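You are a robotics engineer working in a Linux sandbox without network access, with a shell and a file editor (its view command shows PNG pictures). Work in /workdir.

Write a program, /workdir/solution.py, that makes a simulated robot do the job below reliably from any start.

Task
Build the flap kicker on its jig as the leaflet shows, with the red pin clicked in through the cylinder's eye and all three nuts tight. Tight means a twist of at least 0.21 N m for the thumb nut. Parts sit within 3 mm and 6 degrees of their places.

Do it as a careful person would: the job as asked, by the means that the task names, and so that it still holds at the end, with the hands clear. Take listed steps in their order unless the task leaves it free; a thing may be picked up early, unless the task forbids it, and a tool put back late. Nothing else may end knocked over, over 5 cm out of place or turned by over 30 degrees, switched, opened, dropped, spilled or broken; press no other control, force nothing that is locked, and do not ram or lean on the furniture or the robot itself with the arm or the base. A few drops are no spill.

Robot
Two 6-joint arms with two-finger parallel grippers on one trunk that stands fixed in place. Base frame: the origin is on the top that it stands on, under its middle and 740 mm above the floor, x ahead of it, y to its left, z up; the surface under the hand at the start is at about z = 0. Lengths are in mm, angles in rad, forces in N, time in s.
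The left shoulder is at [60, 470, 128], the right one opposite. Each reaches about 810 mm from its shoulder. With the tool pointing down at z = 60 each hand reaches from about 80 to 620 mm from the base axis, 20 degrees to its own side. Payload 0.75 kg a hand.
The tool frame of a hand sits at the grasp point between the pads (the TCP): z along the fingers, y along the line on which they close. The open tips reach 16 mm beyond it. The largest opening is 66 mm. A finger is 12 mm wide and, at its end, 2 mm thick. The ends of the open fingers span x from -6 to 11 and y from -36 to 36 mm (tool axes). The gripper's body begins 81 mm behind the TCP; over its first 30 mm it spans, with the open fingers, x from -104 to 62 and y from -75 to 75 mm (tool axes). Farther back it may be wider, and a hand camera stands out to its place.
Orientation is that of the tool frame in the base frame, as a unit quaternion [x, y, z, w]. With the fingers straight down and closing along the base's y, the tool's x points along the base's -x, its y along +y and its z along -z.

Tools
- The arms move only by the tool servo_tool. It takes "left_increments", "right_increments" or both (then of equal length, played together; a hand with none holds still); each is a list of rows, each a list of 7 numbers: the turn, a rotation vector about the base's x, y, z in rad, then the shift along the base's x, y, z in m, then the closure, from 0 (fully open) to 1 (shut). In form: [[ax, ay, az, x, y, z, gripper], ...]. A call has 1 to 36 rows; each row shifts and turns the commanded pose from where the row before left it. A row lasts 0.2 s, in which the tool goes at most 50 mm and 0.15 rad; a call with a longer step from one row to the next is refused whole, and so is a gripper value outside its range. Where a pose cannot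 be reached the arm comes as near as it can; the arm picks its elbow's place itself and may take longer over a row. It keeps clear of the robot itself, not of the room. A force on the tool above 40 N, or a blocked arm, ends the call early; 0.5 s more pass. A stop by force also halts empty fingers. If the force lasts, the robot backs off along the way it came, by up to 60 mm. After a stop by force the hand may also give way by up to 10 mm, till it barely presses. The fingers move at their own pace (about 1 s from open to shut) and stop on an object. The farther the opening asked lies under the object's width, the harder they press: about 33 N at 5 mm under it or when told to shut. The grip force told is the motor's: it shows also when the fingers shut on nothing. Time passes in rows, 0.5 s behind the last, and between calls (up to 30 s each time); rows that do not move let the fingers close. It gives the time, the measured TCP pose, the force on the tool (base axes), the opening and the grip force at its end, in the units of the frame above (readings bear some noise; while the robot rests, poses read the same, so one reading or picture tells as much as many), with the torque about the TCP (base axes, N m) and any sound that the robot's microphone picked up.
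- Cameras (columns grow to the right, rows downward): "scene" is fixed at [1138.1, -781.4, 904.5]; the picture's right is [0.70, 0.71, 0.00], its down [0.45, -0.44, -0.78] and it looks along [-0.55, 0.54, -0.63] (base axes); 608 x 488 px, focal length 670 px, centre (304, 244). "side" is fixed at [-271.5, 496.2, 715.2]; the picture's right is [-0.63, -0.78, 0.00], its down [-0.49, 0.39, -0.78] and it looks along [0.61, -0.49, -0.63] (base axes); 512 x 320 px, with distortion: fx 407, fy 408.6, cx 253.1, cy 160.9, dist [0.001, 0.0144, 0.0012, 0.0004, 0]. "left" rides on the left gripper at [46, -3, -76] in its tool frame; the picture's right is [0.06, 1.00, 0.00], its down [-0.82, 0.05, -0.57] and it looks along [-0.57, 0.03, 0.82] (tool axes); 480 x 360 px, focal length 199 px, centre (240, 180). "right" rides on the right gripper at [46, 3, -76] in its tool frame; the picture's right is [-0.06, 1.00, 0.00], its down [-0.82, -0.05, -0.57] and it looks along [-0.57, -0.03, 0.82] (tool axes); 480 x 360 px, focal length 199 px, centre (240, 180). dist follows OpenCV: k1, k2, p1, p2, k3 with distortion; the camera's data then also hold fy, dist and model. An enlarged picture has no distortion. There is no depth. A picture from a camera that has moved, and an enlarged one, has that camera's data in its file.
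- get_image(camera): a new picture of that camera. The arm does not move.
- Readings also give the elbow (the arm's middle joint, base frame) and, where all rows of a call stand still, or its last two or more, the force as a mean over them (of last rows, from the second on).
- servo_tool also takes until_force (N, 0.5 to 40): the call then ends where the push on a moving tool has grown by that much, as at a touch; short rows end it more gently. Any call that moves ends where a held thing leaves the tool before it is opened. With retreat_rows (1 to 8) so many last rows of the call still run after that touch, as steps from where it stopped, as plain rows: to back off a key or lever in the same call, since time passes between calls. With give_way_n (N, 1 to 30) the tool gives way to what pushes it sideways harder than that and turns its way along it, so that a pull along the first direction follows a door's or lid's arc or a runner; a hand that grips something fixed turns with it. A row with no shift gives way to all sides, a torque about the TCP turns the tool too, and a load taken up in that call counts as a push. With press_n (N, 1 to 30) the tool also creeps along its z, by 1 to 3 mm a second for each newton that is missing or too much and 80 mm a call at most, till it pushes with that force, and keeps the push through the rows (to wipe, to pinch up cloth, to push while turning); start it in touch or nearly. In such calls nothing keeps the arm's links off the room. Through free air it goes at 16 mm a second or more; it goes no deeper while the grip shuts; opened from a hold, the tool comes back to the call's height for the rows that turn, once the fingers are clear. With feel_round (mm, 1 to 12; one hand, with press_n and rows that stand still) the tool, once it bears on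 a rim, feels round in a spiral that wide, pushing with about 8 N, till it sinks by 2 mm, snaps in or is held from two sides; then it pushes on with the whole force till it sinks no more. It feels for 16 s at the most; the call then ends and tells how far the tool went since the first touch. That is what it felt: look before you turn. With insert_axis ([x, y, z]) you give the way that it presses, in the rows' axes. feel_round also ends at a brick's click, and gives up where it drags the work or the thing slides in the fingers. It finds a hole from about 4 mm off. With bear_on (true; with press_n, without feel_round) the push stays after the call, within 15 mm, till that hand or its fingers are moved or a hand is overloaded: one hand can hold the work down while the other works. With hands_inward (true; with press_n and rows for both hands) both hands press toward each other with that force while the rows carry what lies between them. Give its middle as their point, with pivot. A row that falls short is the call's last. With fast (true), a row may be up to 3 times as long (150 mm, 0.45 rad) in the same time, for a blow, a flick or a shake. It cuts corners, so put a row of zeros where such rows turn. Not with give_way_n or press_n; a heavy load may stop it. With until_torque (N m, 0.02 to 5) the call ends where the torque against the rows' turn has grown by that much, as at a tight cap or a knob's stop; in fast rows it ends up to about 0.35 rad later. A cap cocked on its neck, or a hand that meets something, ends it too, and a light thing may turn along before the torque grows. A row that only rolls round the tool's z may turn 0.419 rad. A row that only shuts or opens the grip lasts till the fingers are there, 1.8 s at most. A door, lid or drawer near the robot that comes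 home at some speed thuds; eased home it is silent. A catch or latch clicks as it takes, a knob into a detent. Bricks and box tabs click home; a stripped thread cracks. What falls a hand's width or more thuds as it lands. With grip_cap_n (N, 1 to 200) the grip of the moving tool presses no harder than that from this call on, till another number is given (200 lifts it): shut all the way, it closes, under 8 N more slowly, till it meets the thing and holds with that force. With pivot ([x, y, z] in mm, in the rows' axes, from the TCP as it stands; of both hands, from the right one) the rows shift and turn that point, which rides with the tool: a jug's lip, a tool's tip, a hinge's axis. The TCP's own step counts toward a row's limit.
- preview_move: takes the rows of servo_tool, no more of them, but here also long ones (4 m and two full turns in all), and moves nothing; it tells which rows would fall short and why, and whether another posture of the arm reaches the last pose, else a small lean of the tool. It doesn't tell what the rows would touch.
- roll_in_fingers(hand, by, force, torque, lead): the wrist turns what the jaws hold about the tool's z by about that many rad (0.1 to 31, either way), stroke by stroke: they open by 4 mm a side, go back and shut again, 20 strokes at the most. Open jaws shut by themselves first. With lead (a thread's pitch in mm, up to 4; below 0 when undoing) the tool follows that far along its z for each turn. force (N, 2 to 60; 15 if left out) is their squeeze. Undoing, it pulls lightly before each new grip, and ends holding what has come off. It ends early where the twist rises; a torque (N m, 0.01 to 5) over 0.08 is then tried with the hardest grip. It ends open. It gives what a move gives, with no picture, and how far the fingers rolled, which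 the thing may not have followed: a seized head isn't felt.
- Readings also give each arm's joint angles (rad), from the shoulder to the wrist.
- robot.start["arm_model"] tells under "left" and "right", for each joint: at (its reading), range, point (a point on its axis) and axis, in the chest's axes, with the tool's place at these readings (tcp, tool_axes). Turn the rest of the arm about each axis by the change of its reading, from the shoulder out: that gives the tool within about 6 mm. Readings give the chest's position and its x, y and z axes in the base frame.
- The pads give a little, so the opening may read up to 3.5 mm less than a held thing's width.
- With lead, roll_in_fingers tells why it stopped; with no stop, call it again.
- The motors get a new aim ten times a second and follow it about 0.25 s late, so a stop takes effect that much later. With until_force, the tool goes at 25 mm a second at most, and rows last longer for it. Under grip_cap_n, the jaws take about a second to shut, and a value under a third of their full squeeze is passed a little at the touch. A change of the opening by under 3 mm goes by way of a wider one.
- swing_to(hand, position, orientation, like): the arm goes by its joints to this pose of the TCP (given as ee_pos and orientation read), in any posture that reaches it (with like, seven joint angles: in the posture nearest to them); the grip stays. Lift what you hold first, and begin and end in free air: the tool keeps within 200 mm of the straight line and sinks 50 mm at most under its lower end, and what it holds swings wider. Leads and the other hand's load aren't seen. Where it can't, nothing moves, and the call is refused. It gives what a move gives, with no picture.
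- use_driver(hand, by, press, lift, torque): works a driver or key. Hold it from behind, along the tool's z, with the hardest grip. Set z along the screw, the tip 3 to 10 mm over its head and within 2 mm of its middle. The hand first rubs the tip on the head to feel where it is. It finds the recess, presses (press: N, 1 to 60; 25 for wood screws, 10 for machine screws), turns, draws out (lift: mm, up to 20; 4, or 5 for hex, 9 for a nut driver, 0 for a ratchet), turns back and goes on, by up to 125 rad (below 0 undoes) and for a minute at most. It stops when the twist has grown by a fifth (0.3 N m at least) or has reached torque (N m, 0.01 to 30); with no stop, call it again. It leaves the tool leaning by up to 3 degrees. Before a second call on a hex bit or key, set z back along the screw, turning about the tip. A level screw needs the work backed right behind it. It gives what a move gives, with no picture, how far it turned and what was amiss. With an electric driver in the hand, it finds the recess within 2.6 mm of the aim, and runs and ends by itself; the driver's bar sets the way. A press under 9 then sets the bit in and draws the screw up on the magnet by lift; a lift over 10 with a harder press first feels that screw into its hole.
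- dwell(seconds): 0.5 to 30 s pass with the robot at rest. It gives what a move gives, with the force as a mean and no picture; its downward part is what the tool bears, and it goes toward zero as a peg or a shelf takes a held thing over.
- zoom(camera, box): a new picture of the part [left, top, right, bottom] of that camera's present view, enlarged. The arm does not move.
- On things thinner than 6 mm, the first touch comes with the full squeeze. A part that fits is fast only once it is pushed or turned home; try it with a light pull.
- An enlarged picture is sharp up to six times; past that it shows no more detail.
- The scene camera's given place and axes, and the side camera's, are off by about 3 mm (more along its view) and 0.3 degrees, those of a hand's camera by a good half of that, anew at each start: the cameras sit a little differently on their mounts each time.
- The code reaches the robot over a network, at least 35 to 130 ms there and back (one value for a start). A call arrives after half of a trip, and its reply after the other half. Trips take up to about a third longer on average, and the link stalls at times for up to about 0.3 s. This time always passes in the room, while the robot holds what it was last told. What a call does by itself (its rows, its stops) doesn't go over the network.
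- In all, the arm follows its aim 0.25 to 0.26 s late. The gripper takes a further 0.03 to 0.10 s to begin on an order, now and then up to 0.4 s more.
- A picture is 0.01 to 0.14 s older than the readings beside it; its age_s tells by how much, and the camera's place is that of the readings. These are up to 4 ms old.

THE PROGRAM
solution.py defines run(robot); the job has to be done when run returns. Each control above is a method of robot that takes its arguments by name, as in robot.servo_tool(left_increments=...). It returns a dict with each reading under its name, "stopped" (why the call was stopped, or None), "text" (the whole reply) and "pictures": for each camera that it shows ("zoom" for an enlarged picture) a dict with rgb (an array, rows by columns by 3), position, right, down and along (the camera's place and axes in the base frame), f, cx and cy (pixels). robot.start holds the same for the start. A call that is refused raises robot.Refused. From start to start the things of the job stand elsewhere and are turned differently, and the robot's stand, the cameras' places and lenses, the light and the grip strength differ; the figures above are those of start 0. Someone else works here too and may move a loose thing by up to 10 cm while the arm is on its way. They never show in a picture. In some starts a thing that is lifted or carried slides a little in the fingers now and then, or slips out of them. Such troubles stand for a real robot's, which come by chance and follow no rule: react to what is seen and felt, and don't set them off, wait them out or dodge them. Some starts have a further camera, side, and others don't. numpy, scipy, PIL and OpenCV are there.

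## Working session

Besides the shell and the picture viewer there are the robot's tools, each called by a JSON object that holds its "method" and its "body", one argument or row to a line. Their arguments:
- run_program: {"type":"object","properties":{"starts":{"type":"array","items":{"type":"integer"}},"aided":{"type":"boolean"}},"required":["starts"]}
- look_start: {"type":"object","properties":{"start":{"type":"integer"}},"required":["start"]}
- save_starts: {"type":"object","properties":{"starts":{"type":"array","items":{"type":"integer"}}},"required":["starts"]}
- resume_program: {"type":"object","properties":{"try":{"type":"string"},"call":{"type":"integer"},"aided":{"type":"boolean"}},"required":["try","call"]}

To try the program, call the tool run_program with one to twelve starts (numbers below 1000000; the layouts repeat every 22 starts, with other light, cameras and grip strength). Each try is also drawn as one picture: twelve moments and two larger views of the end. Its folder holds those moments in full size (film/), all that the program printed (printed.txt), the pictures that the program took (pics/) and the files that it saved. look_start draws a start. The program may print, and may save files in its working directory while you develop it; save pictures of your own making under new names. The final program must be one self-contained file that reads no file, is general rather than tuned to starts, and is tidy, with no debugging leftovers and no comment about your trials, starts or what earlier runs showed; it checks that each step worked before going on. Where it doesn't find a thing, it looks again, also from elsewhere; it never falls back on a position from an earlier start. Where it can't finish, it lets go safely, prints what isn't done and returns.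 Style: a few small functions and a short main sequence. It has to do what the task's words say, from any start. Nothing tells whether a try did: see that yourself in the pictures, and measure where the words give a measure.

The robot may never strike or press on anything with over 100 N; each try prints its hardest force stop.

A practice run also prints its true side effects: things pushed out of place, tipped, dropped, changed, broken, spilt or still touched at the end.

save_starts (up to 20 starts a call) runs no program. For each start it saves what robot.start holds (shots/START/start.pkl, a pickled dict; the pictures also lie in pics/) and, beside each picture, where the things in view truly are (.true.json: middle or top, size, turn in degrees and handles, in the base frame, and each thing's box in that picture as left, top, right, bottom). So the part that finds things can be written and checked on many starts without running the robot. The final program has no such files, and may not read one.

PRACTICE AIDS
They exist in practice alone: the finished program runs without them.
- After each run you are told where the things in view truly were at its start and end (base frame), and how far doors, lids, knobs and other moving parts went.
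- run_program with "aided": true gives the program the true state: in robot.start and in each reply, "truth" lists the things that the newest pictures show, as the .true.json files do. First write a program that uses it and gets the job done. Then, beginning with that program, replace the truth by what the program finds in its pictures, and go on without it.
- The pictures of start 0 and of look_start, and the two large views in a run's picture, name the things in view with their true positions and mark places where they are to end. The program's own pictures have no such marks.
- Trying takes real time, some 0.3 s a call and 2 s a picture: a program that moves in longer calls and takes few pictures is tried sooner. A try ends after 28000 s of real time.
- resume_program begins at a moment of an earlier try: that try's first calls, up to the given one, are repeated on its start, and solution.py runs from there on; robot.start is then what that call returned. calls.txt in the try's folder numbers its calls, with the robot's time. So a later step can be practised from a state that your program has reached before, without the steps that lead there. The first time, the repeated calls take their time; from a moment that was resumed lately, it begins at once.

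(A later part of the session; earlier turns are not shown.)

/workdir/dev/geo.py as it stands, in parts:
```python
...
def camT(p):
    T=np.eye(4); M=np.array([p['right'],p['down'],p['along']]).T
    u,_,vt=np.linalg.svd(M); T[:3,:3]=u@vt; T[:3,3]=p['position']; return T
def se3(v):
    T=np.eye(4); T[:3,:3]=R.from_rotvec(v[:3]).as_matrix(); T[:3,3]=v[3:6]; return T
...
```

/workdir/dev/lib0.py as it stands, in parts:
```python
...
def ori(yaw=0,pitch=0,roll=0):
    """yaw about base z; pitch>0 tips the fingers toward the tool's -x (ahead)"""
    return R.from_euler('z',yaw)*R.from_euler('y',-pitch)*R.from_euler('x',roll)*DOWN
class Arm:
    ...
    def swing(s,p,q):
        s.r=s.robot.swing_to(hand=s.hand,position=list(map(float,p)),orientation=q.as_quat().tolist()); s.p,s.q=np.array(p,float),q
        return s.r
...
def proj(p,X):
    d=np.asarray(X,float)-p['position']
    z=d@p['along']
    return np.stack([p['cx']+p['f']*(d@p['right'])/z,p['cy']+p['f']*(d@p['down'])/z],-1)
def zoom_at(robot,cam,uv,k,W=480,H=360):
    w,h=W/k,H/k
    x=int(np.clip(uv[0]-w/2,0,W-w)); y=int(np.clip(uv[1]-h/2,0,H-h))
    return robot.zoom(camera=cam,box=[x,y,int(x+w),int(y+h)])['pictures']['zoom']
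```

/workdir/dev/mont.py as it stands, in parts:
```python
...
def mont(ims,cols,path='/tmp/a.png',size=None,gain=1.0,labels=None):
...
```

View /tmp/a.png

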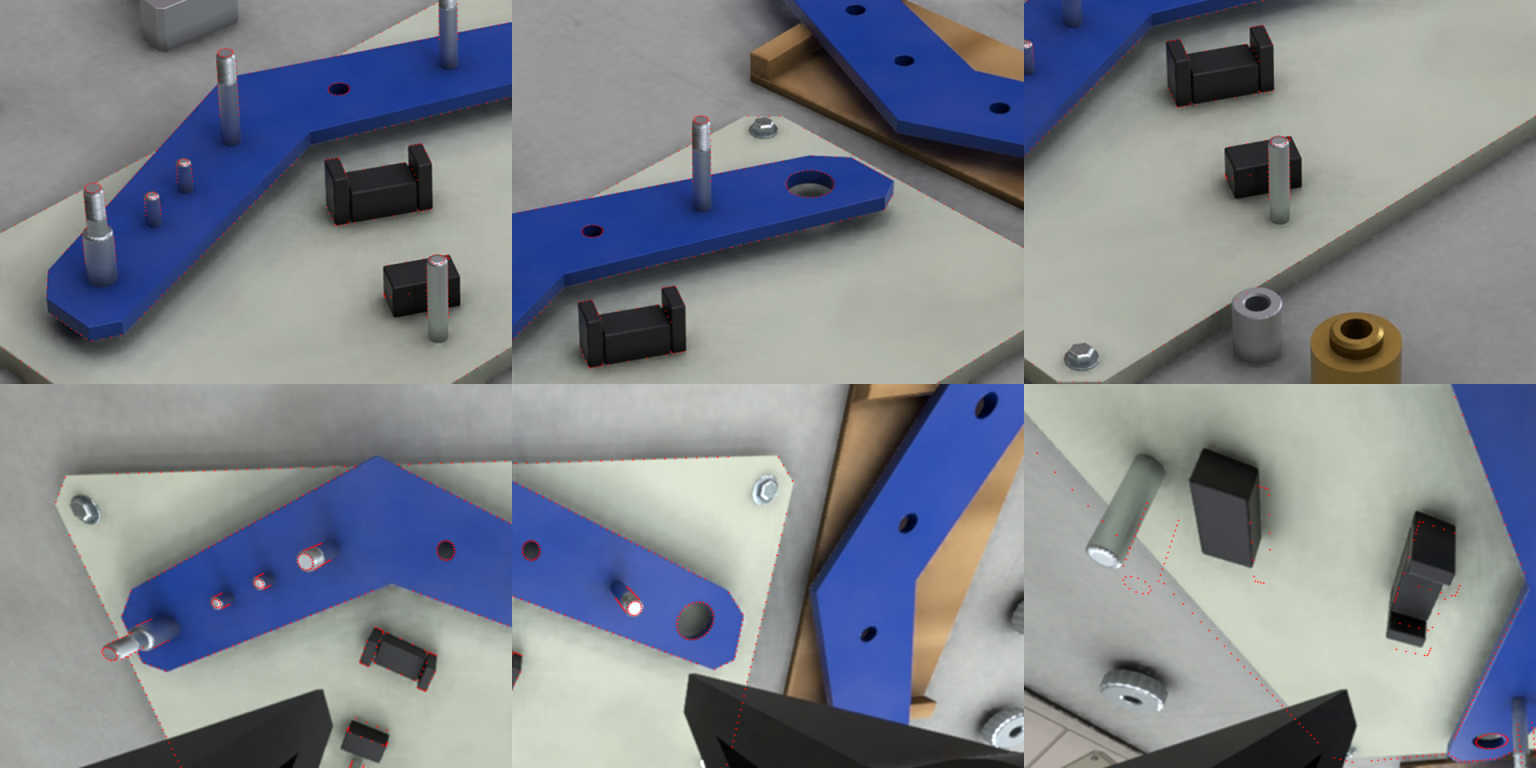

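```bash
cd /workdir
cat > /tmp/e.py <<'E'
import sys; sys.path.insert(0,'/workdir/dev')
from geo import *
import pickle
np.set_printoptions(precision=2,suppress=True,linewidth=200)
L=pickle.load(open('/workdir/runs/008_start0/log.pkl','rb'))
G,Ts=pickle.load(open('/workdir/dev/ba_out.pkl','rb'))
for (tag,r,full,zs),T in zip(L,Ts):
    C=camT(full)
    if r is None:
        J=C@np.linalg.inv(T); print(tag,J[:3,3],np.degrees(R.from_matrix(J[:3,:3]).as_rotvec())); continue
    h='right' if tag=='jigR' else 'left'
    Tt=np.eye(4); Tt[:3,:3]=R.from_quat(r[h+'_orientation']).as_matrix(); Tt[:3,3]=r[h+'_ee_pos']
    X=np.linalg.inv(Tt)@C
    true=se3([0,0,0,255,-50,0])@T@np.linalg.inv(X)
    e=R.from_matrix(true[:3,:3]@Tt[:3,:3].T).as_rotvec()
    print(tag,Tt[:3,3],'dp',true[:3,3]-Tt[:3,3],'rot',np.degrees(e),'tool',np.degrees(Tt[:3,:3].T@e),np.array(r[h+'_joint angles']),X[:3,3])
print(X)
E
python3 /tmp/e.py
```

```text
scene [248.93 -59.04  -4.92] [-0.35  0.04  0.26]
side [251.   -48.62  -0.91] [0.09 0.26 0.02]
jigR [293.6 -22.5 195.3] dp [-7.23  9.02  4.97] rot [3.42 1.24 1.79] tool [-3.41  1.19 -1.85] [1.09 0.58 0.   0.83 0.   1.76 1.09] [ 47.15   2.03 -75.49]
jigR [275.  -66.6 180.6] dp [-8.01  7.17  5.68] rot [3.1  0.97 1.27] tool [-3.05 -1.53 -0.75] [ 1.11  0.23  0.    1.44 -0.06  1.32  0.33] [ 47.68   2.42 -75.8 ]
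jigR [314.4 -61.4 117.3] dp [-5.18  9.8   5.41] rot [3.94 0.76 0.76] tool [-3.7   0.71 -1.59] [0.95 0.56 0.   1.13 0.16 1.59 0.93] [ 47.23   1.87 -75.38]
jigR [248.5 -21.   99. ] dp [-9.58  9.24  1.35] rot [2.07 2.21 1.32] tool [-2.46  2.16 -0.5 ] [ 1.33  0.44  0.    1.43 -0.41  1.23  1.45] [ 47.82   1.67 -76.12]
jigR [224.  -64.3 104.7] dp [-11.09   6.37   1.55] rot [1.57 1.91 1.  ] tool [-2.46  0.93  0.39] [ 1.39  0.14  0.    1.94 -0.65  0.81  1.29] [ 47.94   2.4  -76.22]
jigR [351.3 -86.2 111.3] dp [-4.82  5.25  5.82] rot [2.98 0.15 0.59] tool [-2.06 -2.24 -0.03] [ 0.93  0.29  0.    1.6  -0.01  0.98  0.03] [ 47.84   2.58 -75.94]
jigR [297.5 -94.9 112.5] dp [ 5.64 -1.27  5.76] rot [ 4.15  1.81 -0.99] tool [-1.17 -4.17  1.65] [ 0.87  0.14  0.    1.87  0.43  0.82 -0.95] [ 47.75   3.68 -76.25]
jigL [295.5   2.9 195.5] dp [ 6.35  1.8  -3.43] rot [ 2.84 -2.83  1.54] tool [-2.84 -2.78 -1.64] [1.1  0.69 0.   0.63 0.   1.84 1.1 ] [ 46.    -2.1  -76.01]
jigL [276.3  45.7 181. ] dp [ 8.65 -0.   -2.72] rot [ 2.67 -2.73  0.29] tool [-3.81 -0.02  0.33] [ 1.13  0.3   0.    1.33 -0.06  1.36  0.34] [ 46.66  -1.95 -76.  ]
jigL [315.2  41.5 118.5] dp [ 5.92  3.07 -5.53] rot [ 3.68 -2.6   0.1 ] tool [-3.58 -2.56 -0.94] [0.97 0.64 0.   1.   0.16 1.64 0.96] [ 45.66  -2.19 -76.15]
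jigL [248.3   2.5  99.6] dp [ 8.97 -1.11  2.21] rot [ 1.52 -3.54 -0.2 ] tool [-1.39 -3.54  0.65] [ 1.34  0.51  0.    1.33 -0.4   1.27  1.44] [ 45.71  -2.47 -75.71]
jigL [226.   43.  103.1] dp [ 8.35 -5.08  2.48] rot [ 1.09 -3.07 -1.  ] tool [-1.49 -2.22  2.11] [ 1.39  0.2   0.    1.85 -0.63  0.83  1.28] [ 46.41  -1.88 -75.9 ]
jigL [352.3  36.4 107.6] dp [ 6.01 -1.15 -3.61] rot [ 2.99 -2.21 -0.49] tool [-3.33  0.96  1.45] [ 0.99  0.43  0.    1.4  -0.03  1.04  0.1 ] [ 46.41  -2.05 -76.09]
jigL [296.4  74.8 110.7] dp [ 0.61 -1.94 -7.22] rot [ 3.16 -1.19 -1.74] tool [-0.27  3.19  2.03] [ 0.9   0.18  0.    1.81  0.42  0.82 -0.91] [ 47.13  -2.36 -76.2 ]
[[  0.06  -0.82  -0.57  47.13]
 [  1.     0.05   0.03  -2.36]
 [ -0.    -0.58   0.82 -76.2 ]
 [  0.     0.     0.     1.  ]]
```

```bash
cd /workdir; cat > dev/kin.py <<'E'
import numpy as np
from scipy.spatial.transform import Rotation as R
def rot(ax,a):
    c,s=np.cos(a),np.sin(a); T=np.eye(4); i,j=(ax+1)%3,(ax+2)%3
    T[i,i]=T[j,j]=c; T[i,j]=-s; T[j,i]=s; return T
def tr(x,y,z):
    T=np.eye(4); T[:3,3]=x,y,z; return T
def frames(q,side):
    """side +1 left, -1 right; q six joints"""
    F=[tr(60,470*side,127.9)@rot(2,-side*q[0])]
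    F.append(F[-1]@rot(1,q[1]))
    F.append(F[-1]@tr(59.55,0,300)@rot(1,q[2]))
    F.append(F[-1]@tr(0,0,300)@rot(2,-side*q[3]))
    F.append(F[-1]@rot(1,q[4]))
    F.append(F[-1]@tr(0,0,199.7)@rot(2,-side*q[5]))
    return F
def fk(q,side): return frames(q,side)[-1]
def joints(r,h): return np.delete(np.array(r[h+'_joint angles']),2)
def readT(r,h):
    T=np.eye(4); T[:3,:3]=R.from_quat(r[h+'_orientation']).as_matrix(); T[:3,3]=r[h+'_ee_pos']; return T
def ik(T,side):
    w=T[:3,3]-199.7*T[:3,2]-[60,470*side,127.9]
    yaw=np.arctan2(w[1],w[0]); rr=np.hypot(w[0],w[1]); d=np.linalg.norm(w); a=np.hypot(59.55,300); b=300; off=np.arctan2(59.55,300)
    c=(d*d-a*a-b*b)/(2*a*b)
    if abs(c)>1: return None
    e=np.arccos(c); q1=np.arctan2(rr,w[2])-np.arctan2(b*np.sin(e),a+b*c)-off; q2=e+off
    M=((rot(2,yaw)@rot(1,q1+q2)).T@T)[:3,:3]
    return np.array([-side*yaw,q1,q2,-side*np.arctan2(M[1,2],M[0,2]),np.arccos(M[2,2]),-side*np.arctan2(M[2,1],-M[2,0])])
E
python3 - <<'E'
import sys; sys.path.insert(0,'/workdir/dev')
from kin import *; from geo import camT
import pickle
np.set_printoptions(precision=3,suppress=True,linewidth=200)
L=pickle.load(open('/workdir/runs/008_start0/log.pkl','rb'))
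for tag,r,full,zs in L[2:16:2]:
    h='right' if tag=='jigR' else 'left'; s=1 if h=='left' else -1
    T=readT(r,h); q=joints(r,h); F=fk(q,s)
    D=np.linalg.inv(T)@F
    print(h,D[:3,3],R.from_matrix(D[:3,:3]).as_rotvec(),ik(T,s)-q,(np.linalg.inv(F)@camT(full))[:3,3],(np.linalg.inv(F)@camT(zs[-1]))[:3,3])
E
cat > solution.py <<'E'
import sys; sys.path.insert(0,'/workdir/dev')
from lib0 import *
from kin import *
def run(robot):
    L,Rr=Arm(robot,'left'),Arm(robot,'right')
    L.swing([150,400,300],ori()); Rr.swing([150,-400,300],ori())
    rng=np.random.default_rng(1)
    fixed={}; log=[]; moves=[]
    for cam,W,H in (('scene',608,488),('side',512,320)):
        full=robot.get_image(camera=cam)['pictures'][cam]
        for n,X in dict(sleeve=[448,-145,13],sleeve2=[135,-118,13],cyl=[514,-401,18],roller=[146,-204,12],finger=[128,-6,13],pin=[502,240,7],nut=[398,325,9],nut2=[511,24,9]).items():
            fixed[cam,n]=zoom_at(robot,cam,proj(full,X),6,W,H)
    for a,side in ((Rr,-1),(L,1)):
        def Tm(p,q):
            T=np.eye(4); T[:3,:3]=q.as_matrix(); T[:3,3]=p; return T
        a.swing([250,200*side,200],ori())
        def go(p,q,**k):
            r=a.go(p,q,**k); moves.append((a.hand,Tm(p,q),r)); return r
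        def shot():
            r=robot.dwell(seconds=0.5); moves.append((a.hand,Tm(a.p,a.q),r))
            im=robot.get_image(camera=a.hand)
            log.append((a.hand,r,im['pictures'][a.hand],Tm(a.p,a.q)))
        k=0
        while k<26:
            p=np.array([rng.uniform(170,450),-50+side*rng.uniform(-50,380),rng.uniform(130,260)])
            q=ori(rng.uniform(-2,2),rng.uniform(-.3,.5),rng.uniform(-.2,.2))
            j=ik(Tm(p,q),side)
            if j is None or j[2]<0.55 or abs(j[5])>2.4 or j[4]>2.0: continue
            cam=p+q.apply([46,0,-76]); d=q.inv().apply(np.array([300,-50,30])-cam)
            if abs(d[1]/d[2])>0.6 or not -0.7<d[0]/d[2]<0.05: continue
            if np.linalg.norm((q*a.q.inv()).as_rotvec())>2.4: continue
            k+=1
            go(p,q,step=40); shot()
            if k%6==0:
                for dd in ([0,0,15],[0,0,-15],[15,0,0],[-15,0,0]):
                    go(p+dd,q); go(p,q); shot()
            for _ in range(2): go(a.p+rng.normal(size=3)*4,R.from_rotvec(rng.normal(size=3)*.01)*a.q)
        a.go([200,300*side,280],ori()); a.go([150,400*side,300],ori())
    pickle.dump((fixed,log,moves),open('log.pkl','wb'))
E
```

```text
right [ 0.589  0.294 -0.024] [ 0.001  0.002 -0.002] [-0.001 -0.001  0.002 -0.001 -0.002  0.001] [ 46.691   1.788 -75.389] [ 46.691   1.788 -75.389]
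right [ 0.462  0.323 -0.334] [-0.     0.001  0.001] [-0.001 -0.     0.001 -0.001 -0.001 -0.002] [ 46.841   1.549 -74.999] [ 46.84    1.649 -75.001]
right [0.321 0.232 0.338] [ 0.001  0.001 -0.001] [-0.    -0.001  0.001 -0.001 -0.     0.001] [ 47.696   2.185 -76.502] [ 47.77    2.232 -76.551]
right [-0.031 -0.08  -0.028] [ 0.     0.002 -0.   ] [-0.    -0.001  0.001  0.003 -0.001 -0.002] [ 47.917   3.766 -76.137] [ 48.006   3.766 -76.182]
left [ 0.368 -0.295  0.053] [-0.    -0.001 -0.   ] [-0.001  0.001 -0.002  0.001  0.001 -0.002] [ 46.248  -1.617 -76.077] [ 46.248  -1.617 -76.077]
left [0.147 0.021 0.398] [-0.002  0.003 -0.   ] [ 0.001 -0.002  0.002 -0.003 -0.002  0.002] [ 45.814  -2.357 -75.966] [ 45.814  -2.357 -75.966]
left [ 0.107 -0.237 -0.043] [0.    0.    0.001] [-0.     0.     0.    -0.    -0.001  0.001] [ 46.341  -1.863 -76.029] [ 46.341  -1.863 -76.029]
```

{"method": "run_program", "body": {
  "starts": [0]
}}

```text
start 0: the program ran to its end; ended at 373 s after 414 calls; force stops 0; side effects: none; picture: runs/009_start0/film.png
truly, at the start (base frame, mm): spacer sleeve middle [448.0, -145.0, 13.0], turned 173.0 degrees; spacer sleeve middle [135.0, -118.0, 13.0], turned -51.0 degrees; pivot bush middle [495.0, -140.0, 20.0], turned 172.0 degrees; flap finger middle [128.0, -6.0, 13.0], turned -96.0 degrees; nose roller middle [146.0, -204.0, 12.0], turned 41.0 degrees; air cylinder middle [514.0, -401.0, 18.0], turned 169.0 degrees; cheek plate middle [291.0, 195.0, 22.0], turned 4.0 degrees; lock pin middle [502.0, 240.0, 7.0], turned -80.0 degrees; thumb nut middle [511.0, 24.0, 9.0], turned 174.0 degrees; thumb nut middle [398.0, 325.0, 9.0], turned -69.0 degrees; thumb nut middle [315.0, 300.0, 9.0], turned -60.0 degrees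; plywood rest middle [290.0, 198.0, 9.0], turned -86.0 degrees; pin block middle [250.0, 335.0, 17.0], turned -90.0 degrees; leaflet middle [681.0, -7.0, 133.0], turned -89.0 degrees
truly, at the end (base frame, mm): spacer sleeve middle [448.0, -145.0, 13.0], turned 173.0 degrees; spacer sleeve middle [135.0, -118.0, 13.0], turned -51.0 degrees; pivot bush middle [495.0, -140.0, 20.0], turned 172.0 degrees; flap finger middle [128.0, -6.0, 13.0], turned -96.0 degrees; nose roller middle [146.0, -204.0, 12.0], turned 41.0 degrees; air cylinder middle [514.0, -401.0, 18.0], turned 169.0 degrees; cheek plate middle [291.0, 195.0, 22.0], turned 4.0 degrees; lock pin middle [502.0, 240.0, 7.0], turned -80.0 degrees; thumb nut middle [511.0, 24.0, 9.0], turned 174.0 degrees; thumb nut middle [398.0, 325.0, 9.0], turned -69.0 degrees; thumb nut middle [315.0, 300.0, 9.0], turned -60.0 degrees; pin block middle [250.0, 335.0, 17.0], turned -90.0 degrees; plywood rest middle [290.0, 198.0, 9.0], turned -86.0 degrees
```

```bash
cd /workdir; cat > dev/v0.py <<'E'
import numpy as np, cv2
from scipy.spatial import ConvexHull
from scipy.spatial.transform import Rotation

def pose(shift=(0, 0, 0), turn=(0, 0, 0)):
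    T = np.eye(4); T[:3, :3] = cv2.Rodrigues(np.array(turn, float))[0]; T[:3, 3] = shift
    return T
def twist(T): return np.r_[Rotation.from_matrix(T[:3, :3]).as_rotvec(), T[:3, 3]]
def untwist(x): return pose(x[3:], x[:3])
inv=np.linalg.inv
def carry(T, X): return np.asarray(X, float) @ T[:3, :3].T + T[:3, 3]

class Picture:
    def __init__(self, shot, place=None):
        self.rgb, self.f = shot["rgb"], shot["f"]
        self.centre = np.array([shot["cx"], shot["cy"]])
        self.size = np.array(self.rgb.shape[1::-1])
        self.place = place
        if place is None:
            self.place = np.eye(4)
            self.place[:3, :3] = Rotation.from_matrix(np.array([shot[k] for k in ("right", "down", "along")]).T).as_matrix()
            self.place[:3, 3] = shot["position"]
        smooth = cv2.GaussianBlur(self.rgb.astype(np.float32), (0, 0), 0.7)
        self.tone = 16 * np.sqrt(smooth)
        self.blue = 200 * (smooth[..., 2] - smooth[..., 0]) / (smooth[..., 2] + smooth[..., 0] + 20)
    def project(self, X):
        C = carry(inv(self.place), X)
        return self.centre + self.f * C[..., :2] / np.maximum(C[..., 2:], 1), C[..., 2]
    def shows(self, uv, margin=3):
        return np.all((uv > margin) & (uv < self.size - margin), -1)
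def sample(image, uv):
    uv = (uv - 0.5).astype(np.float32)
    return cv2.remap(image, uv[..., 0], uv[..., 1], cv2.INTER_LINEAR, borderMode=cv2.BORDER_REPLICATE)

def ring(centre, radius, count):
    a = (np.arange(count) + 0.5) * 2 * np.pi / count
    return np.array(centre) + radius * np.c_[np.cos(a), np.sin(a)]
def lift(xy, z): return np.c_[xy, np.full(len(xy), z)]

class Shape:
    def __init__(self, pitch):
        self.pitch, self.edges, self.barrels, self.solids = pitch, [], [], []
    def line(self, a, b):
        a, b = np.array(a, float), np.array(b, float)
        length = np.linalg.norm(b - a)
        n = max(3, int(length / self.pitch))
        t = (np.arange(n)[:, None] + 1) / (n + 1)
        return np.c_[a + t * (b - a), np.tile((b - a) / length, (n, 1))]
    def circle(self, centre, radius, z, frame=np.eye(4)):
        n = max(12, int(2 * np.pi * radius / self.pitch))
        u = ring((0, 0), 1, n)
        self.edges.append(np.c_[carry(frame, lift(centre + radius * u, z)), lift(u[:, ::-1] * [-1, 1], 0) @ frame[:3, :3].T])
    def outline(self, corners, z):
        for a, b in zip(corners, np.roll(corners, -1, 0)):
            self.edges.append(self.line([*a, z], [*b, z]))
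    def solid(self, corners, z0, z1, frame=np.eye(4)):
        self.solids.append(carry(frame, np.r_[lift(corners, z0), lift(corners, z1)]))
    def barrel(self, centre, radius, z0, z1, frame=np.eye(4)):
        self.barrels.append((frame @ pose([*centre, 0]), radius, z0, z1))
        self.solid(ring(centre, radius, 16), z0, z1, frame)
    def done(self):
        self.edges = np.vstack(self.edges); self.planes=[np.unique(ConvexHull(s).equations.round(6),axis=0) for s in self.solids]
        return self
    def hides(self, X, eye, grow=-0.3):
        hidden = np.zeros(len(X), bool)
        for planes in self.planes:
            gap, slope = X @ planes[:, :3].T + planes[:, 3] - grow, (eye - X) @ planes[:, :3].T
            t = -gap / np.where(np.abs(slope) < 1e-9, 1e-9, slope)
            hidden |= np.where(slope < -1e-9, t, 0).max(1) < np.where(slope >= -1e-9, t, 1).min(1)
        return hidden
    def seen_from(self, eye):
        edges = [self.edges]
        for frame, radius, z0, z1 in self.barrels:
            e = carry(inv(frame), eye)
            spread = np.arccos(min(1, radius / np.hypot(e[0], e[1])))
            for a in np.arctan2(e[1], e[0]) + np.array([spread, -spread]):
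                x, y = radius * np.cos(a), radius * np.sin(a)
                edges.append(self.line(*carry(frame, [[x, y, z0], [x, y, z1]])))
        edges = np.vstack(edges)
        return edges[~self.hides(edges[:, :3], eye)]

PLATE_L = [(28, 0), (82, 138), (76, 150), (50, 150), (36, 138), (-28, 0)]
PLATE_R = [(-28, 0), (26, -138), (40, -150), (66, -150), (72, -138), (28, 0)]
PLATE = np.array(PLATE_L + PLATE_R[1:-1], float)
BASE = np.array([(-13, -170), (163, -170), (175, -158), (175, 158), (163, 170), (-13, 170), (-25, 158), (-25, -158)], float)
def jig_shape():
    s = Shape(4)
    s.outline(PLATE, 30); s.outline(PLATE, 22); s.solid(PLATE_L, 22, 30); s.solid(PLATE_R, 22, 30)
    s.outline(BASE, 12); s.solid(BASE, 0, 12)
    s.pitch = 2
    s.circle((52, 122), 10.5, 30); s.circle((12.7, 30.1), 4.5, 30)
    for c in ((32.3, 76.1), (10, -28), (45.3, -126)):
        s.barrel(c, 4, 30, 78.2); s.circle(c, 3, 79.2)
    s.barrel((45.3, -126), 6, 30, 55)
    for c in ((23, -63.9), (31.5, -87.9)):
        s.barrel(c, 3, 30, 45); s.circle(c, 2, 45.7)
    s.barrel((147.7, -40.5), 4.1, 12, 51); s.circle((147.7, -40.5), 3.1, 52)
    return s.done()

def traces(pic, edges, T):
    """pixel, unit normal and depth of edge samples"""
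    X = carry(T, edges[:, :3])
    uv, depth = pic.project(X)
    t = pic.project(X + 0.1 * edges[:, 3:] @ T[:3, :3].T)[0] - uv
    t /= np.linalg.norm(t, axis=1, keepdims=True) + 1e-9
    return uv, t[:, ::-1] * [1, -1], depth

def find_edges(pic, uv, normal, reach):
    steps = np.arange(-np.ceil(reach) - 1, np.ceil(reach) + 1.1, 0.5)
    lines = uv[:, None] + steps[:, None] * normal[:, None]
    along = (normal[:, ::-1] * [1, -1])[:, None]
    profile = sum(sample(pic.tone, lines + k * along) for k in (-1.2, 0, 1.2)) / 3
    slope = np.linalg.norm(profile[:, 2:] - profile[:, :-2], axis=-1) / 1.73
    a, b, c = slope[:, :-2], slope[:, 1:-1], slope[:, 2:]
    steps = steps[2:-2]
    best = np.argmax(np.sqrt(b) * ((b >= a) & (b > c)) * np.exp(-0.5 * (steps / reach) ** 2), 1)
    a, b, c = (v[np.arange(len(uv)), best] for v in (a, b, c))
    return steps[best] + 0.25 * np.clip((a - c) / np.minimum(a - 2 * b + c, -1e-6), -2, 2), b * ((b >= a) & (b > c))

def fit(shape, pics, T, spread, reaches, covered=None):
    """spread: sigma of the six components of the pose in the shape's own axes"""
    start, prior = T, np.diag(1 / np.square(spread)) if np.ndim(spread)==1 else inv(spread)
    for reach in reaches:
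        rows, gaps, weights, total = [], [], [], 0
        for pic in pics:
            eye = carry(inv(T), pic.place[:3, 3])
            edges = shape.seen_from(eye)
            uv, normal, depth = traces(pic, edges, T)
            keep = pic.shows(uv) & (depth > 20)
            if covered: keep &= ~covered(carry(T, edges[:, :3]), pic)
            if not keep.any(): continue
            edges, uv, normal, depth = edges[keep], uv[keep], normal[keep], depth[keep]
            pixels = max(1.5, reach * pic.f / np.median(depth))
            gap, strength = find_edges(pic, uv, normal, pixels)
            pull = np.c_[normal, -np.sum(normal * (uv - pic.centre), 1) / pic.f] * (pic.f / depth)[:, None]
            pull = pull @ pic.place[:3, :3].T @ T[:3, :3]
            rows.append(np.c_[np.cross(edges[:, :3], pull), pull]); gaps.append(gap)
            weights.append(np.c_[np.clip(strength / 4 - 0.4, 0, 1), np.full(len(gap), pixels / 3)])
        if not rows: return T, 0, inv(prior), 0
        J, gap, (trust, scale) = np.vstack(rows), np.concatenate(gaps), np.vstack(weights).T
        x, moved = np.zeros(6), twist(inv(start) @ T)
        for _ in range(6):
            miss = (gap - J @ x) / scale
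            w = trust / (1 + miss ** 2) ** 2 / (2 * scale) ** 2
            H = J.T @ (w[:, None] * J) + prior
            x = np.linalg.solve(H, J.T @ (w * gap) - prior @ moved)
        T = T @ untwist(x)
    return T, np.mean(trust * (np.abs(miss) < 1.5)), inv(H), len(miss)

def slide(shape, pic, T, reach, turns=(0,), covered=None):
    """best image-plane shift"""
    k = min(1, 1.2*np.linalg.norm(T[:3,3]-pic.place[:3,3]) / pic.f*max(1,25/reach))
    tone = cv2.GaussianBlur(cv2.resize(pic.tone, None, fx=k, fy=k, interpolation=cv2.INTER_AREA),(0,0),1.0)
    gx, gy = cv2.Sobel(tone, -1, 1, 0)/8, cv2.Sobel(tone, -1, 0, 1)/8
    xx, yy, xy = (gx*gx).mean(-1), (gy*gy).mean(-1), (gx*gy).mean(-1)
    field = np.dstack([xx-yy, 2*xy]) / (xx+yy+4)[...,None]
    best=(-9,T)
    for turn in turns:
        U = T @ pose(turn=(0,0,turn))
        edges = shape.seen_from(carry(inv(U), pic.place[:3, 3]))
        uv, n, depth = traces(pic, edges, U)
        keep = pic.shows(uv) & (depth > 20)
        if covered: keep &= ~covered(carry(U, edges[:, :3]), pic)
        if keep.sum()<10: continue
        uv, n, depth = uv[keep]*k, n[keep], np.median(depth[keep])
        r = int(reach*pic.f*k/depth)+1
        pad = np.pad(field, ((r,r),(r,r),(0,0)))
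        score = np.zeros((2*r+1,2*r+1))
        for (u,v),(a,b) in zip(uv.astype(int), n):
            score += pad[v:v+2*r+1,u:u+2*r+1] @ np.array([a*a-b*b,2*a*b],np.float32)
        score /= len(uv)
        j,i = np.unravel_index(score.argmax(), score.shape)
        if score.max()>best[0]:
            mid=np.r_[(uv.mean(0)/k-pic.centre)/pic.f,1]; to=mid+np.r_[i-r,j-r,0]/k/pic.f
            w=np.cross(mid,to)/np.linalg.norm(mid)/np.linalg.norm(to)
            best=(score.max(), pic.place@pose(turn=w)@inv(pic.place)@U)
    return best[1],best[0]

def draw(pic, shape, T, k=1, covered=None):
    e = shape.seen_from(carry(inv(T), pic.place[:3, 3]))
    if covered: e=e[~covered(carry(T,e[:,:3]),pic)]
    im = cv2.resize(pic.rgb, None, fx=k, fy=k, interpolation=cv2.INTER_CUBIC)
    for u in pic.project(carry(T, e[:, :3]))[0]:
        if abs(u).max()<3000: cv2.circle(im, (int((u[0]*k-.5)*16), int((u[1]*k-.5)*16)), 10, (255, 0, 0), -1, cv2.LINE_AA, 4)
    return im
E
cat > /tmp/c.py <<'E'
import sys; sys.path.insert(0,'/workdir/dev')
from v0 import *; from kin import *; from mont import mont
import pickle,time
np.set_printoptions(precision=2,suppress=True,linewidth=200)
fixed,log,moves=pickle.load(open('/workdir/runs/009_start0/log.pkl','rb'))
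JIG=jig_shape(); J=pose([251,-50,0])
out=[];ims=[]
fm={}
for h in ('left','right'):
    m=np.max([l[2]['rgb'].max(-1) for l in log if l[0]==h],0)<150
    m=np.median([l[2]['rgb'].max(-1) for l in log if l[0]==h],0)<75
    fm[h]=cv2.dilate(m.astype(np.uint8),np.ones((7,7)))
t0=time.time()
for h,r,shot,Tc in log:
    pic=Picture(shot)
    def covered(X,p):
        uv=np.clip(p.project(X)[0],0,[479,359]).astype(int); return fm[h][uv[:,1],uv[:,0]]>0
    T,s=slide(JIG,pic,J,40,np.radians([-4,-2,0,2,4]),covered)
    T,q,C,n=fit(JIG,[pic],T,[.05,.05,.05,10,10,10],[6,4,4,3,2,2,1.5,1.5,1,1],covered)
    out.append((h,r,pic.place,T,C,q,Tc)); ims.append(draw(pic,JIG,T,covered=covered))
    print(h[0],f'{s:.2f} {q:.2f}',n,end='; ')
print(time.time()-t0)
pickle.dump(out,open('/tmp/cal.pkl','wb'))
i=np.argsort([o[5] for o in out])
mont([ims[k] for k in list(i[:5])+[i[40]]],3)
E
export OMP_NUM_THREADS=1; python3 /tmp/c.py
```

```text
r 0.47 0.40 542; r 0.67 0.79 569; r 0.58 0.75 690; r 0.48 0.42 557; r 0.47 0.34 653; r 0.60 0.69 716; r 0.59 0.68 715; r 0.58 0.70 718; r 0.58 0.67 719; r 0.59 0.65 682; r 0.61 0.79 783; r 0.52 0.37 708; r 0.32 0.68 648; r 0.57 0.84 674; r 0.58 0.82 735; r 0.51 0.52 588; r 0.52 0.39 575; r 0.52 0.39 572; r 0.53 0.38 561; r 0.51 0.52 592; r 0.55 0.68 683; r 0.33 0.38 582; r 0.49 0.79 550; r 0.65 0.73 600; r 0.55 0.88 454; r 0.42 0.73 734; r 0.43 0.75 735; r 0.46 0.41 756; r 0.43 0.35 766; r 0.43 0.73 730; r 0.41 0.41 793; r 0.59 0.70 561; r 0.59 0.83 660; r 0.53 0.73 481; r 0.56 0.69 367; r 0.43 0.77 707; r 0.43 0.77 708; r 0.44 0.79 703; r 0.45 0.75 699; r 0.44 0.79 707; r 0.45 0.43 628; r 0.43 0.50 515; l 0.35 0.39 708; l 0.58 0.83 623; l 0.67 0.84 302; l 0.66 0.85 380; l 0.49 0.86 418; l 0.64 0.91 462; l 0.64 0.91 462; l 0.65 0.88 420; l 0.64 0.89 437;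 l 0.64 0.90 422; l 0.46 0.55 644; l 0.49 0.91 557; l 0.54 0.89 461; l 0.64 0.86 830; l 0.60 0.79 709; l 0.56 0.84 337; l 0.55 0.86 327; l 0.63 0.86 319; l 0.64 0.87 293; l 0.60 0.88 320; l 0.43 0.86 435; l 0.63 0.90 589; l 0.45 0.84 366; l 0.46 0.59 358; l 0.52 0.78 574; l 0.28 0.40 322; l 0.27 0.88 255; l 0.27 0.41 316; l 0.28 0.90 260; l 0.27 0.86 285; l 0.44 0.49 567; l 0.53 0.85 622; l 0.54 0.88 632; l 0.51 0.80 446; l 0.60 0.77 276; l 0.53 0.87 516; l 0.54 0.88 516; l 0.57 0.87 485; l 0.54 0.87 514; l 0.53 0.87 510; l 0.65 0.85 524; l 0.57 0.88 468; 21.66045570373535
```

View /tmp/a.png

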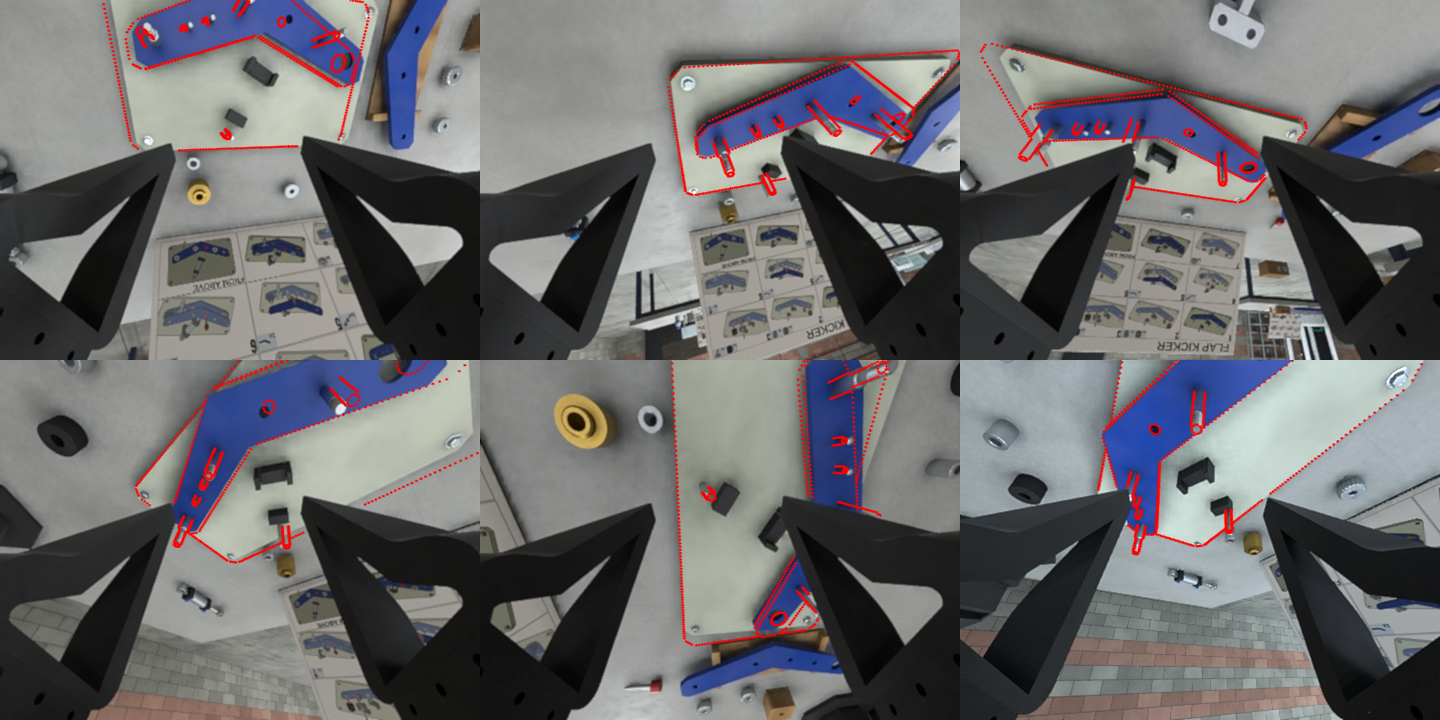

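```bash
cd /workdir; cat > /tmp/d.py <<'E'
import sys; sys.path.insert(0,'/workdir/dev')
from v0 import *; from kin import *
import pickle
from scipy.optimize import least_squares
np.set_printoptions(precision=2,suppress=True,linewidth=200)
out=[o for o in pickle.load(open('/tmp/cal.pkl','rb')) if o[5]>0.64]
S={'left':1,'right':-1}
for h in S:
    X=np.array([twist(inv(fk(joints(o[1],h),S[h]))@o[2]) for o in out if o[0]==h]); print(h,X.mean(0).round(4).tolist(),np.degrees(X.std(0)[:3]),X.std(0)[3:])
    X=np.array([twist(inv(readT(o[1],h))@o[2]) for o in out if o[0]==h]); print(h,np.degrees(X.std(0)[:3]),X.std(0)[3:])
HE={h:untwist(np.mean([twist(inv(fk(joints(o[1],h),S[h]))@o[2]) for o in out if o[0]==h],0)) for h in S}
def grav(q,s):
    F=frames(q,s); tau=np.zeros(6)
    ms=[(1,F[1]@[30,0,220,1],0.79),(2,F[2]@[0,0,110,1],0.32),(3,F[3]@[0,0,-50,1],0.41),(4,F[4]@[0,0,50,1],0.12),(5,F[5]@[0,0,-100,1],0.6)]
    ax=[2,1,1,2,1,2]
    for i in range(6):
        a=F[i][:3,ax[i]]*(-s if ax[i]==2 else 1)
        for k,p,m in ms:
            if k>=i: tau[i]+=a@np.cross(p[:3]-F[i][:3,3],[0,0,-9.81*m])/1000
    return tau
def run(name,model,n,sig):
    def f(x,show=False):
        J=pose(x[:3],(0,0,x[3])); r=[]
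        for h,rd,place,T,C,q,Tc in out:
            p=x[4:].reshape(2,-1)[0 if h=='left' else 1]; qq=joints(rd,h)
            cam=model(qq,S[h],p[6:],ik(Tc,S[h])-qq)@HE[h]@untwist(p[:6])
            true=J@inv(T)@place
            A=true@inv(HE[h]); B=cam@inv(HE[h])
            e=np.r_[np.degrees(Rotation.from_matrix(A[:3,:3]@B[:3,:3].T).as_rotvec()),A[:3,3]-B[:3,3]]
            r.append(e)
        r=np.array(r)
        if show: return r
        return np.r_[(r/[.15,.15,.15,.6,.6,.6]).ravel(),x[4:]/np.tile(np.r_[[.005]*3,[2]*3,sig],2)]
    s=least_squares(f,np.r_[251,-50,0,0,np.zeros(2*(6+n))],x_scale='jac',loss='soft_l1')
    r=f(s.x,True); print(name,'rms',np.sqrt((r**2).mean(0)),'med',np.median(abs(r),0),'jig',s.x[:4])
    for p in s.x[4:].reshape(2,-1): print('   he',np.degrees(p[:3]),p[3:6],'par',np.degrees(p[6:]))
    return r
if __name__=='__main__':
    run('offsets',lambda q,s,p,e:fk(q+p,s),6,[.05]*6)
    run('+grav',lambda q,s,p,e:fk(q+p[:6]+p[6:]*grav(q,s),s),12,[.05]*12)
    r=run('+grav+dir',lambda q,s,p,e:fk(q+p[:6]+p[6:12]*grav(q,s)+p[12:]*np.tanh(grav(q,s)/0.05),s),18,[.05]*18)
    r=run('+grav+lin',lambda q,s,p,e:fk(q+p[:6]+p[6:12]*grav(q,s)+p[12:]*q,s),18,[.05]*18)
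    for o,e in list(zip(out,r))[:32]: print(o[0][0],joints(o[1],o[0]),e)
E
export OMP_NUM_THREADS=1; time python3 /tmp/d.py
```

```text
left [-0.4917, -0.4616, 1.4593, 46.1847, -2.1693, -76.0382] [0.04 0.06 0.05] [0.45 0.34 0.36]
left [0.06 0.05 0.04] [0.39 0.33 0.19]
right [-0.4698, -0.4993, 1.5753, 47.3989, 2.632, -75.753] [0.06 0.07 0.07] [0.7  1.01 0.39]
right [0.05 0.07 0.05] [0.7  1.   0.35]
offsets rms [0.43 0.15 0.11 0.81 0.93 0.64] med [0.11 0.11 0.07 0.44 0.4  0.39] jig [257.13 -45.62  -1.81   0.01]
   he [ 0.26  0.   -0.01] [-0.33  0.14  4.86] par [ 0.41  0.24 -0.02 -3.81  1.04  1.57]
   he [0.22 0.08 0.01] [ 1.55 -0.93 -1.47] par [-0.09  0.17 -0.53  2.58 -2.   -2.27]
+grav rms [0.41 0.15 0.11 0.83 0.9  0.57] med [0.1  0.11 0.07 0.39 0.35 0.32] jig [257.78 -45.77  -1.8    0.01]
   he [ 0.28 -0.01 -0.02] [-0.22  0.23  4.74] par [ 0.35  0.62 -0.11 -3.82  1.04  1.51 -0.   -0.04 -0.01 -0.25  0.14  0.  ]
   he [0.2  0.09 0.01] [ 1.52 -0.77 -1.66] par [-0.15  0.44  0.79  2.58 -2.   -2.33 -0.   -0.03 -0.4   0.04 -0.15  0.  ]
+grav+dir rms [0.41 0.15 0.11 0.83 0.89 0.57] med [0.11 0.1  0.07 0.46 0.32 0.33] jig [258.02 -45.9   -1.72   0.01]
   he [ 0.3  -0.03 -0.03] [-0.24  0.24  4.72] par [ 0.33  0.34 -0.15 -3.85  1.08  1.45 -0.   -0.05  0.02  0.13  0.82  0.    0.    0.34 -0.15 -0.07 -0.14  0.  ]
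   he [0.21 0.1  0.02] [ 1.55 -0.77 -1.69] par [-0.19  0.22  0.38  2.56 -1.99 -2.33  0.   -0.03 -0.39 -0.56  0.11  0.    0.    0.22  0.38  0.1  -0.04  0.  ]
+grav+lin rms [0.42 0.15 0.11 0.78 0.85 0.57] med [0.11 0.1  0.07 0.42 0.36 0.35] jig [258.3  -45.44  -1.69   0.01]
   he [ 0.27 -0.03 -0.04] [-0.16  0.37  4.47] par [ 0.4   0.07  0.27 -3.83  1.47  1.43  0.    0.07 -0.11 -0.4  -0.49  0.   -0.13 -0.62 -0.02 -0.16 -0.29 -0.03]
   he [0.21 0.08 0.01] [ 1.5  -0.51 -2.15] par [ 0.04  0.94 -0.17  2.57 -2.15 -2.32  0.   -0.11 -0.21 -0.18 -0.63 -0.   -0.22  0.46  0.14 -0.13  0.1  -0.01]
r [ 0.67 -0.33  2.32  0.2   0.75 -0.17] [ 0.18 -0.    0.17 -1.24  0.35 -0.77]
r [0.74 0.16 1.41 0.14 1.53 0.12] [ 0.02 -0.11 -0.01 -0.01 -0.84 -0.99]
r [ 0.64  0.03  1.52  0.33  1.55 -1.18] [-0.13  0.12  0.02  0.32  0.01 -0.12]
r [ 0.64  0.03  1.51  0.33  1.56 -1.18] [ 0.42  0.08  0.01 -0.11 -1.33 -1.3 ]
r [ 0.64  0.03  1.53  0.33  1.55 -1.19] [-0.16  0.2  -0.07  0.49 -0.38 -0.21]
r [ 0.63  0.03  1.51  0.33  1.56 -1.19] [ 0.02  0.09 -0.07  0.92 -0.05 -0.1 ]
r [ 0.64  0.01  1.53  0.33  1.56 -1.18] [-0.09  0.07 -0.06  0.59 -0.19 -0.4 ]
r [ 1.47  0.17  1.36 -0.39  1.4   0.92] [ 0.02 -0.15 -0.04  0.42 -0.03  0.96]
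r [0.91 0.23 1.56 0.03 1.33 0.96] [ 0.09 -0.07  0.07 -0.02  0.36  0.37]
r [1.09 0.29 1.35 0.17 1.42 0.53] [-0.18 -0.06  0.15 -0.28  0.13  0.98]
r [ 0.95 -0.14  1.9   0.09  1.22 -0.28] [ 0.11 -0.23 -0.02 -0.34 -0.47 -0.29]
r [ 0.16 -0.3   1.91  0.4   1.35 -1.48] [-0.09 -0.32 -0.14 -2.84  1.57 -0.65]
r [ 0.72  0.12  1.61  0.04  1.48 -0.03] [ 0.17  0.05 -0.    0.36 -0.63 -0.47]
r [ 0.98  0.34  1.28  0.01  1.54 -0.49] [ 0.16 -0.07  0.17 -1.21  0.36 -0.37]
r [ 1.27  0.54  0.81 -0.18  1.84 -0.58] [ 0.03  0.17 -0.1   0.5   0.46  0.94]
r [ 1.1  -0.31  2.27 -0.23  0.87  1.11] [ 0.02 -0.   -0.06  0.09  0.37  1.29]
r [ 1.09 -0.33  2.26 -0.22  0.88  1.11] [-0.1   0.15  0.05 -0.56  0.04  0.13]
r [ 1.1  -0.34  2.28 -0.22  0.89  1.12] [-0.06  0.06 -0.01 -0.   -0.04  0.96]
r [ 0.9   0.02  1.66  0.22  1.22 -0.92] [-0.35 -0.37  0.17 -2.98  3.14  0.49]
r [1.18 0.32 1.19 0.18 1.75 0.38] [ 0.32 -0.05 -0.03  0.08 -0.27  0.12]
r [ 1.15  0.12  1.64 -0.25  1.16  0.36] [ 0.2   0.32 -0.04  0.97  0.31  1.91]
r [ 1.19  0.37  1.38 -0.11  1.23  0.01] [-0.14  0.    0.3   0.06  1.42 -1.05]
r [1.   0.61 0.98 0.29 1.65 1.83] [-0.06  0.12 -0.08  0.66 -0.45 -0.  ]
r [1.   0.61 0.98 0.29 1.65 1.84] [ 0.05  0.12  0.08 -0.27  0.01  0.07]
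r [1.   0.61 1.   0.29 1.64 1.83] [-0.03  0.09 -0.02 -0.33  0.04  0.3 ]
r [0.99 0.63 0.98 0.29 1.65 1.83] [-0.02  0.12 -0.01 -0.33  0.29 -0.28]
r [1.   0.59 1.01 0.29 1.64 1.84] [ 0.02  0.08 -0.06  0.47 -0.24  0.11]
l [ 1.21  0.34  1.23 -0.13  1.49  0.23] [0.11 0.14 0.04 0.74 0.26 0.11]
l [ 1.19  0.74  0.79 -0.18  1.85  1.66] [-0.29 -0.03  0.34 -0.25  0.35 -0.2 ]
l [ 0.76  0.27  1.52  0.2   1.17 -0.37] [ 0.05 -0.28 -0.01 -0.07 -0.58  0.22]
l [0.95 0.21 1.35 0.26 1.61 1.58] [ 0.51  0.1   0.2   0.81 -1.71  0.4 ]
l [ 1.26  0.22  1.42 -0.11  1.51  0.78] [ 0.08 -0.19 -0.12  0.22  0.27 -0.17]
real	5m14.018s
user	5m13.522s
sys	0m0.347s
```

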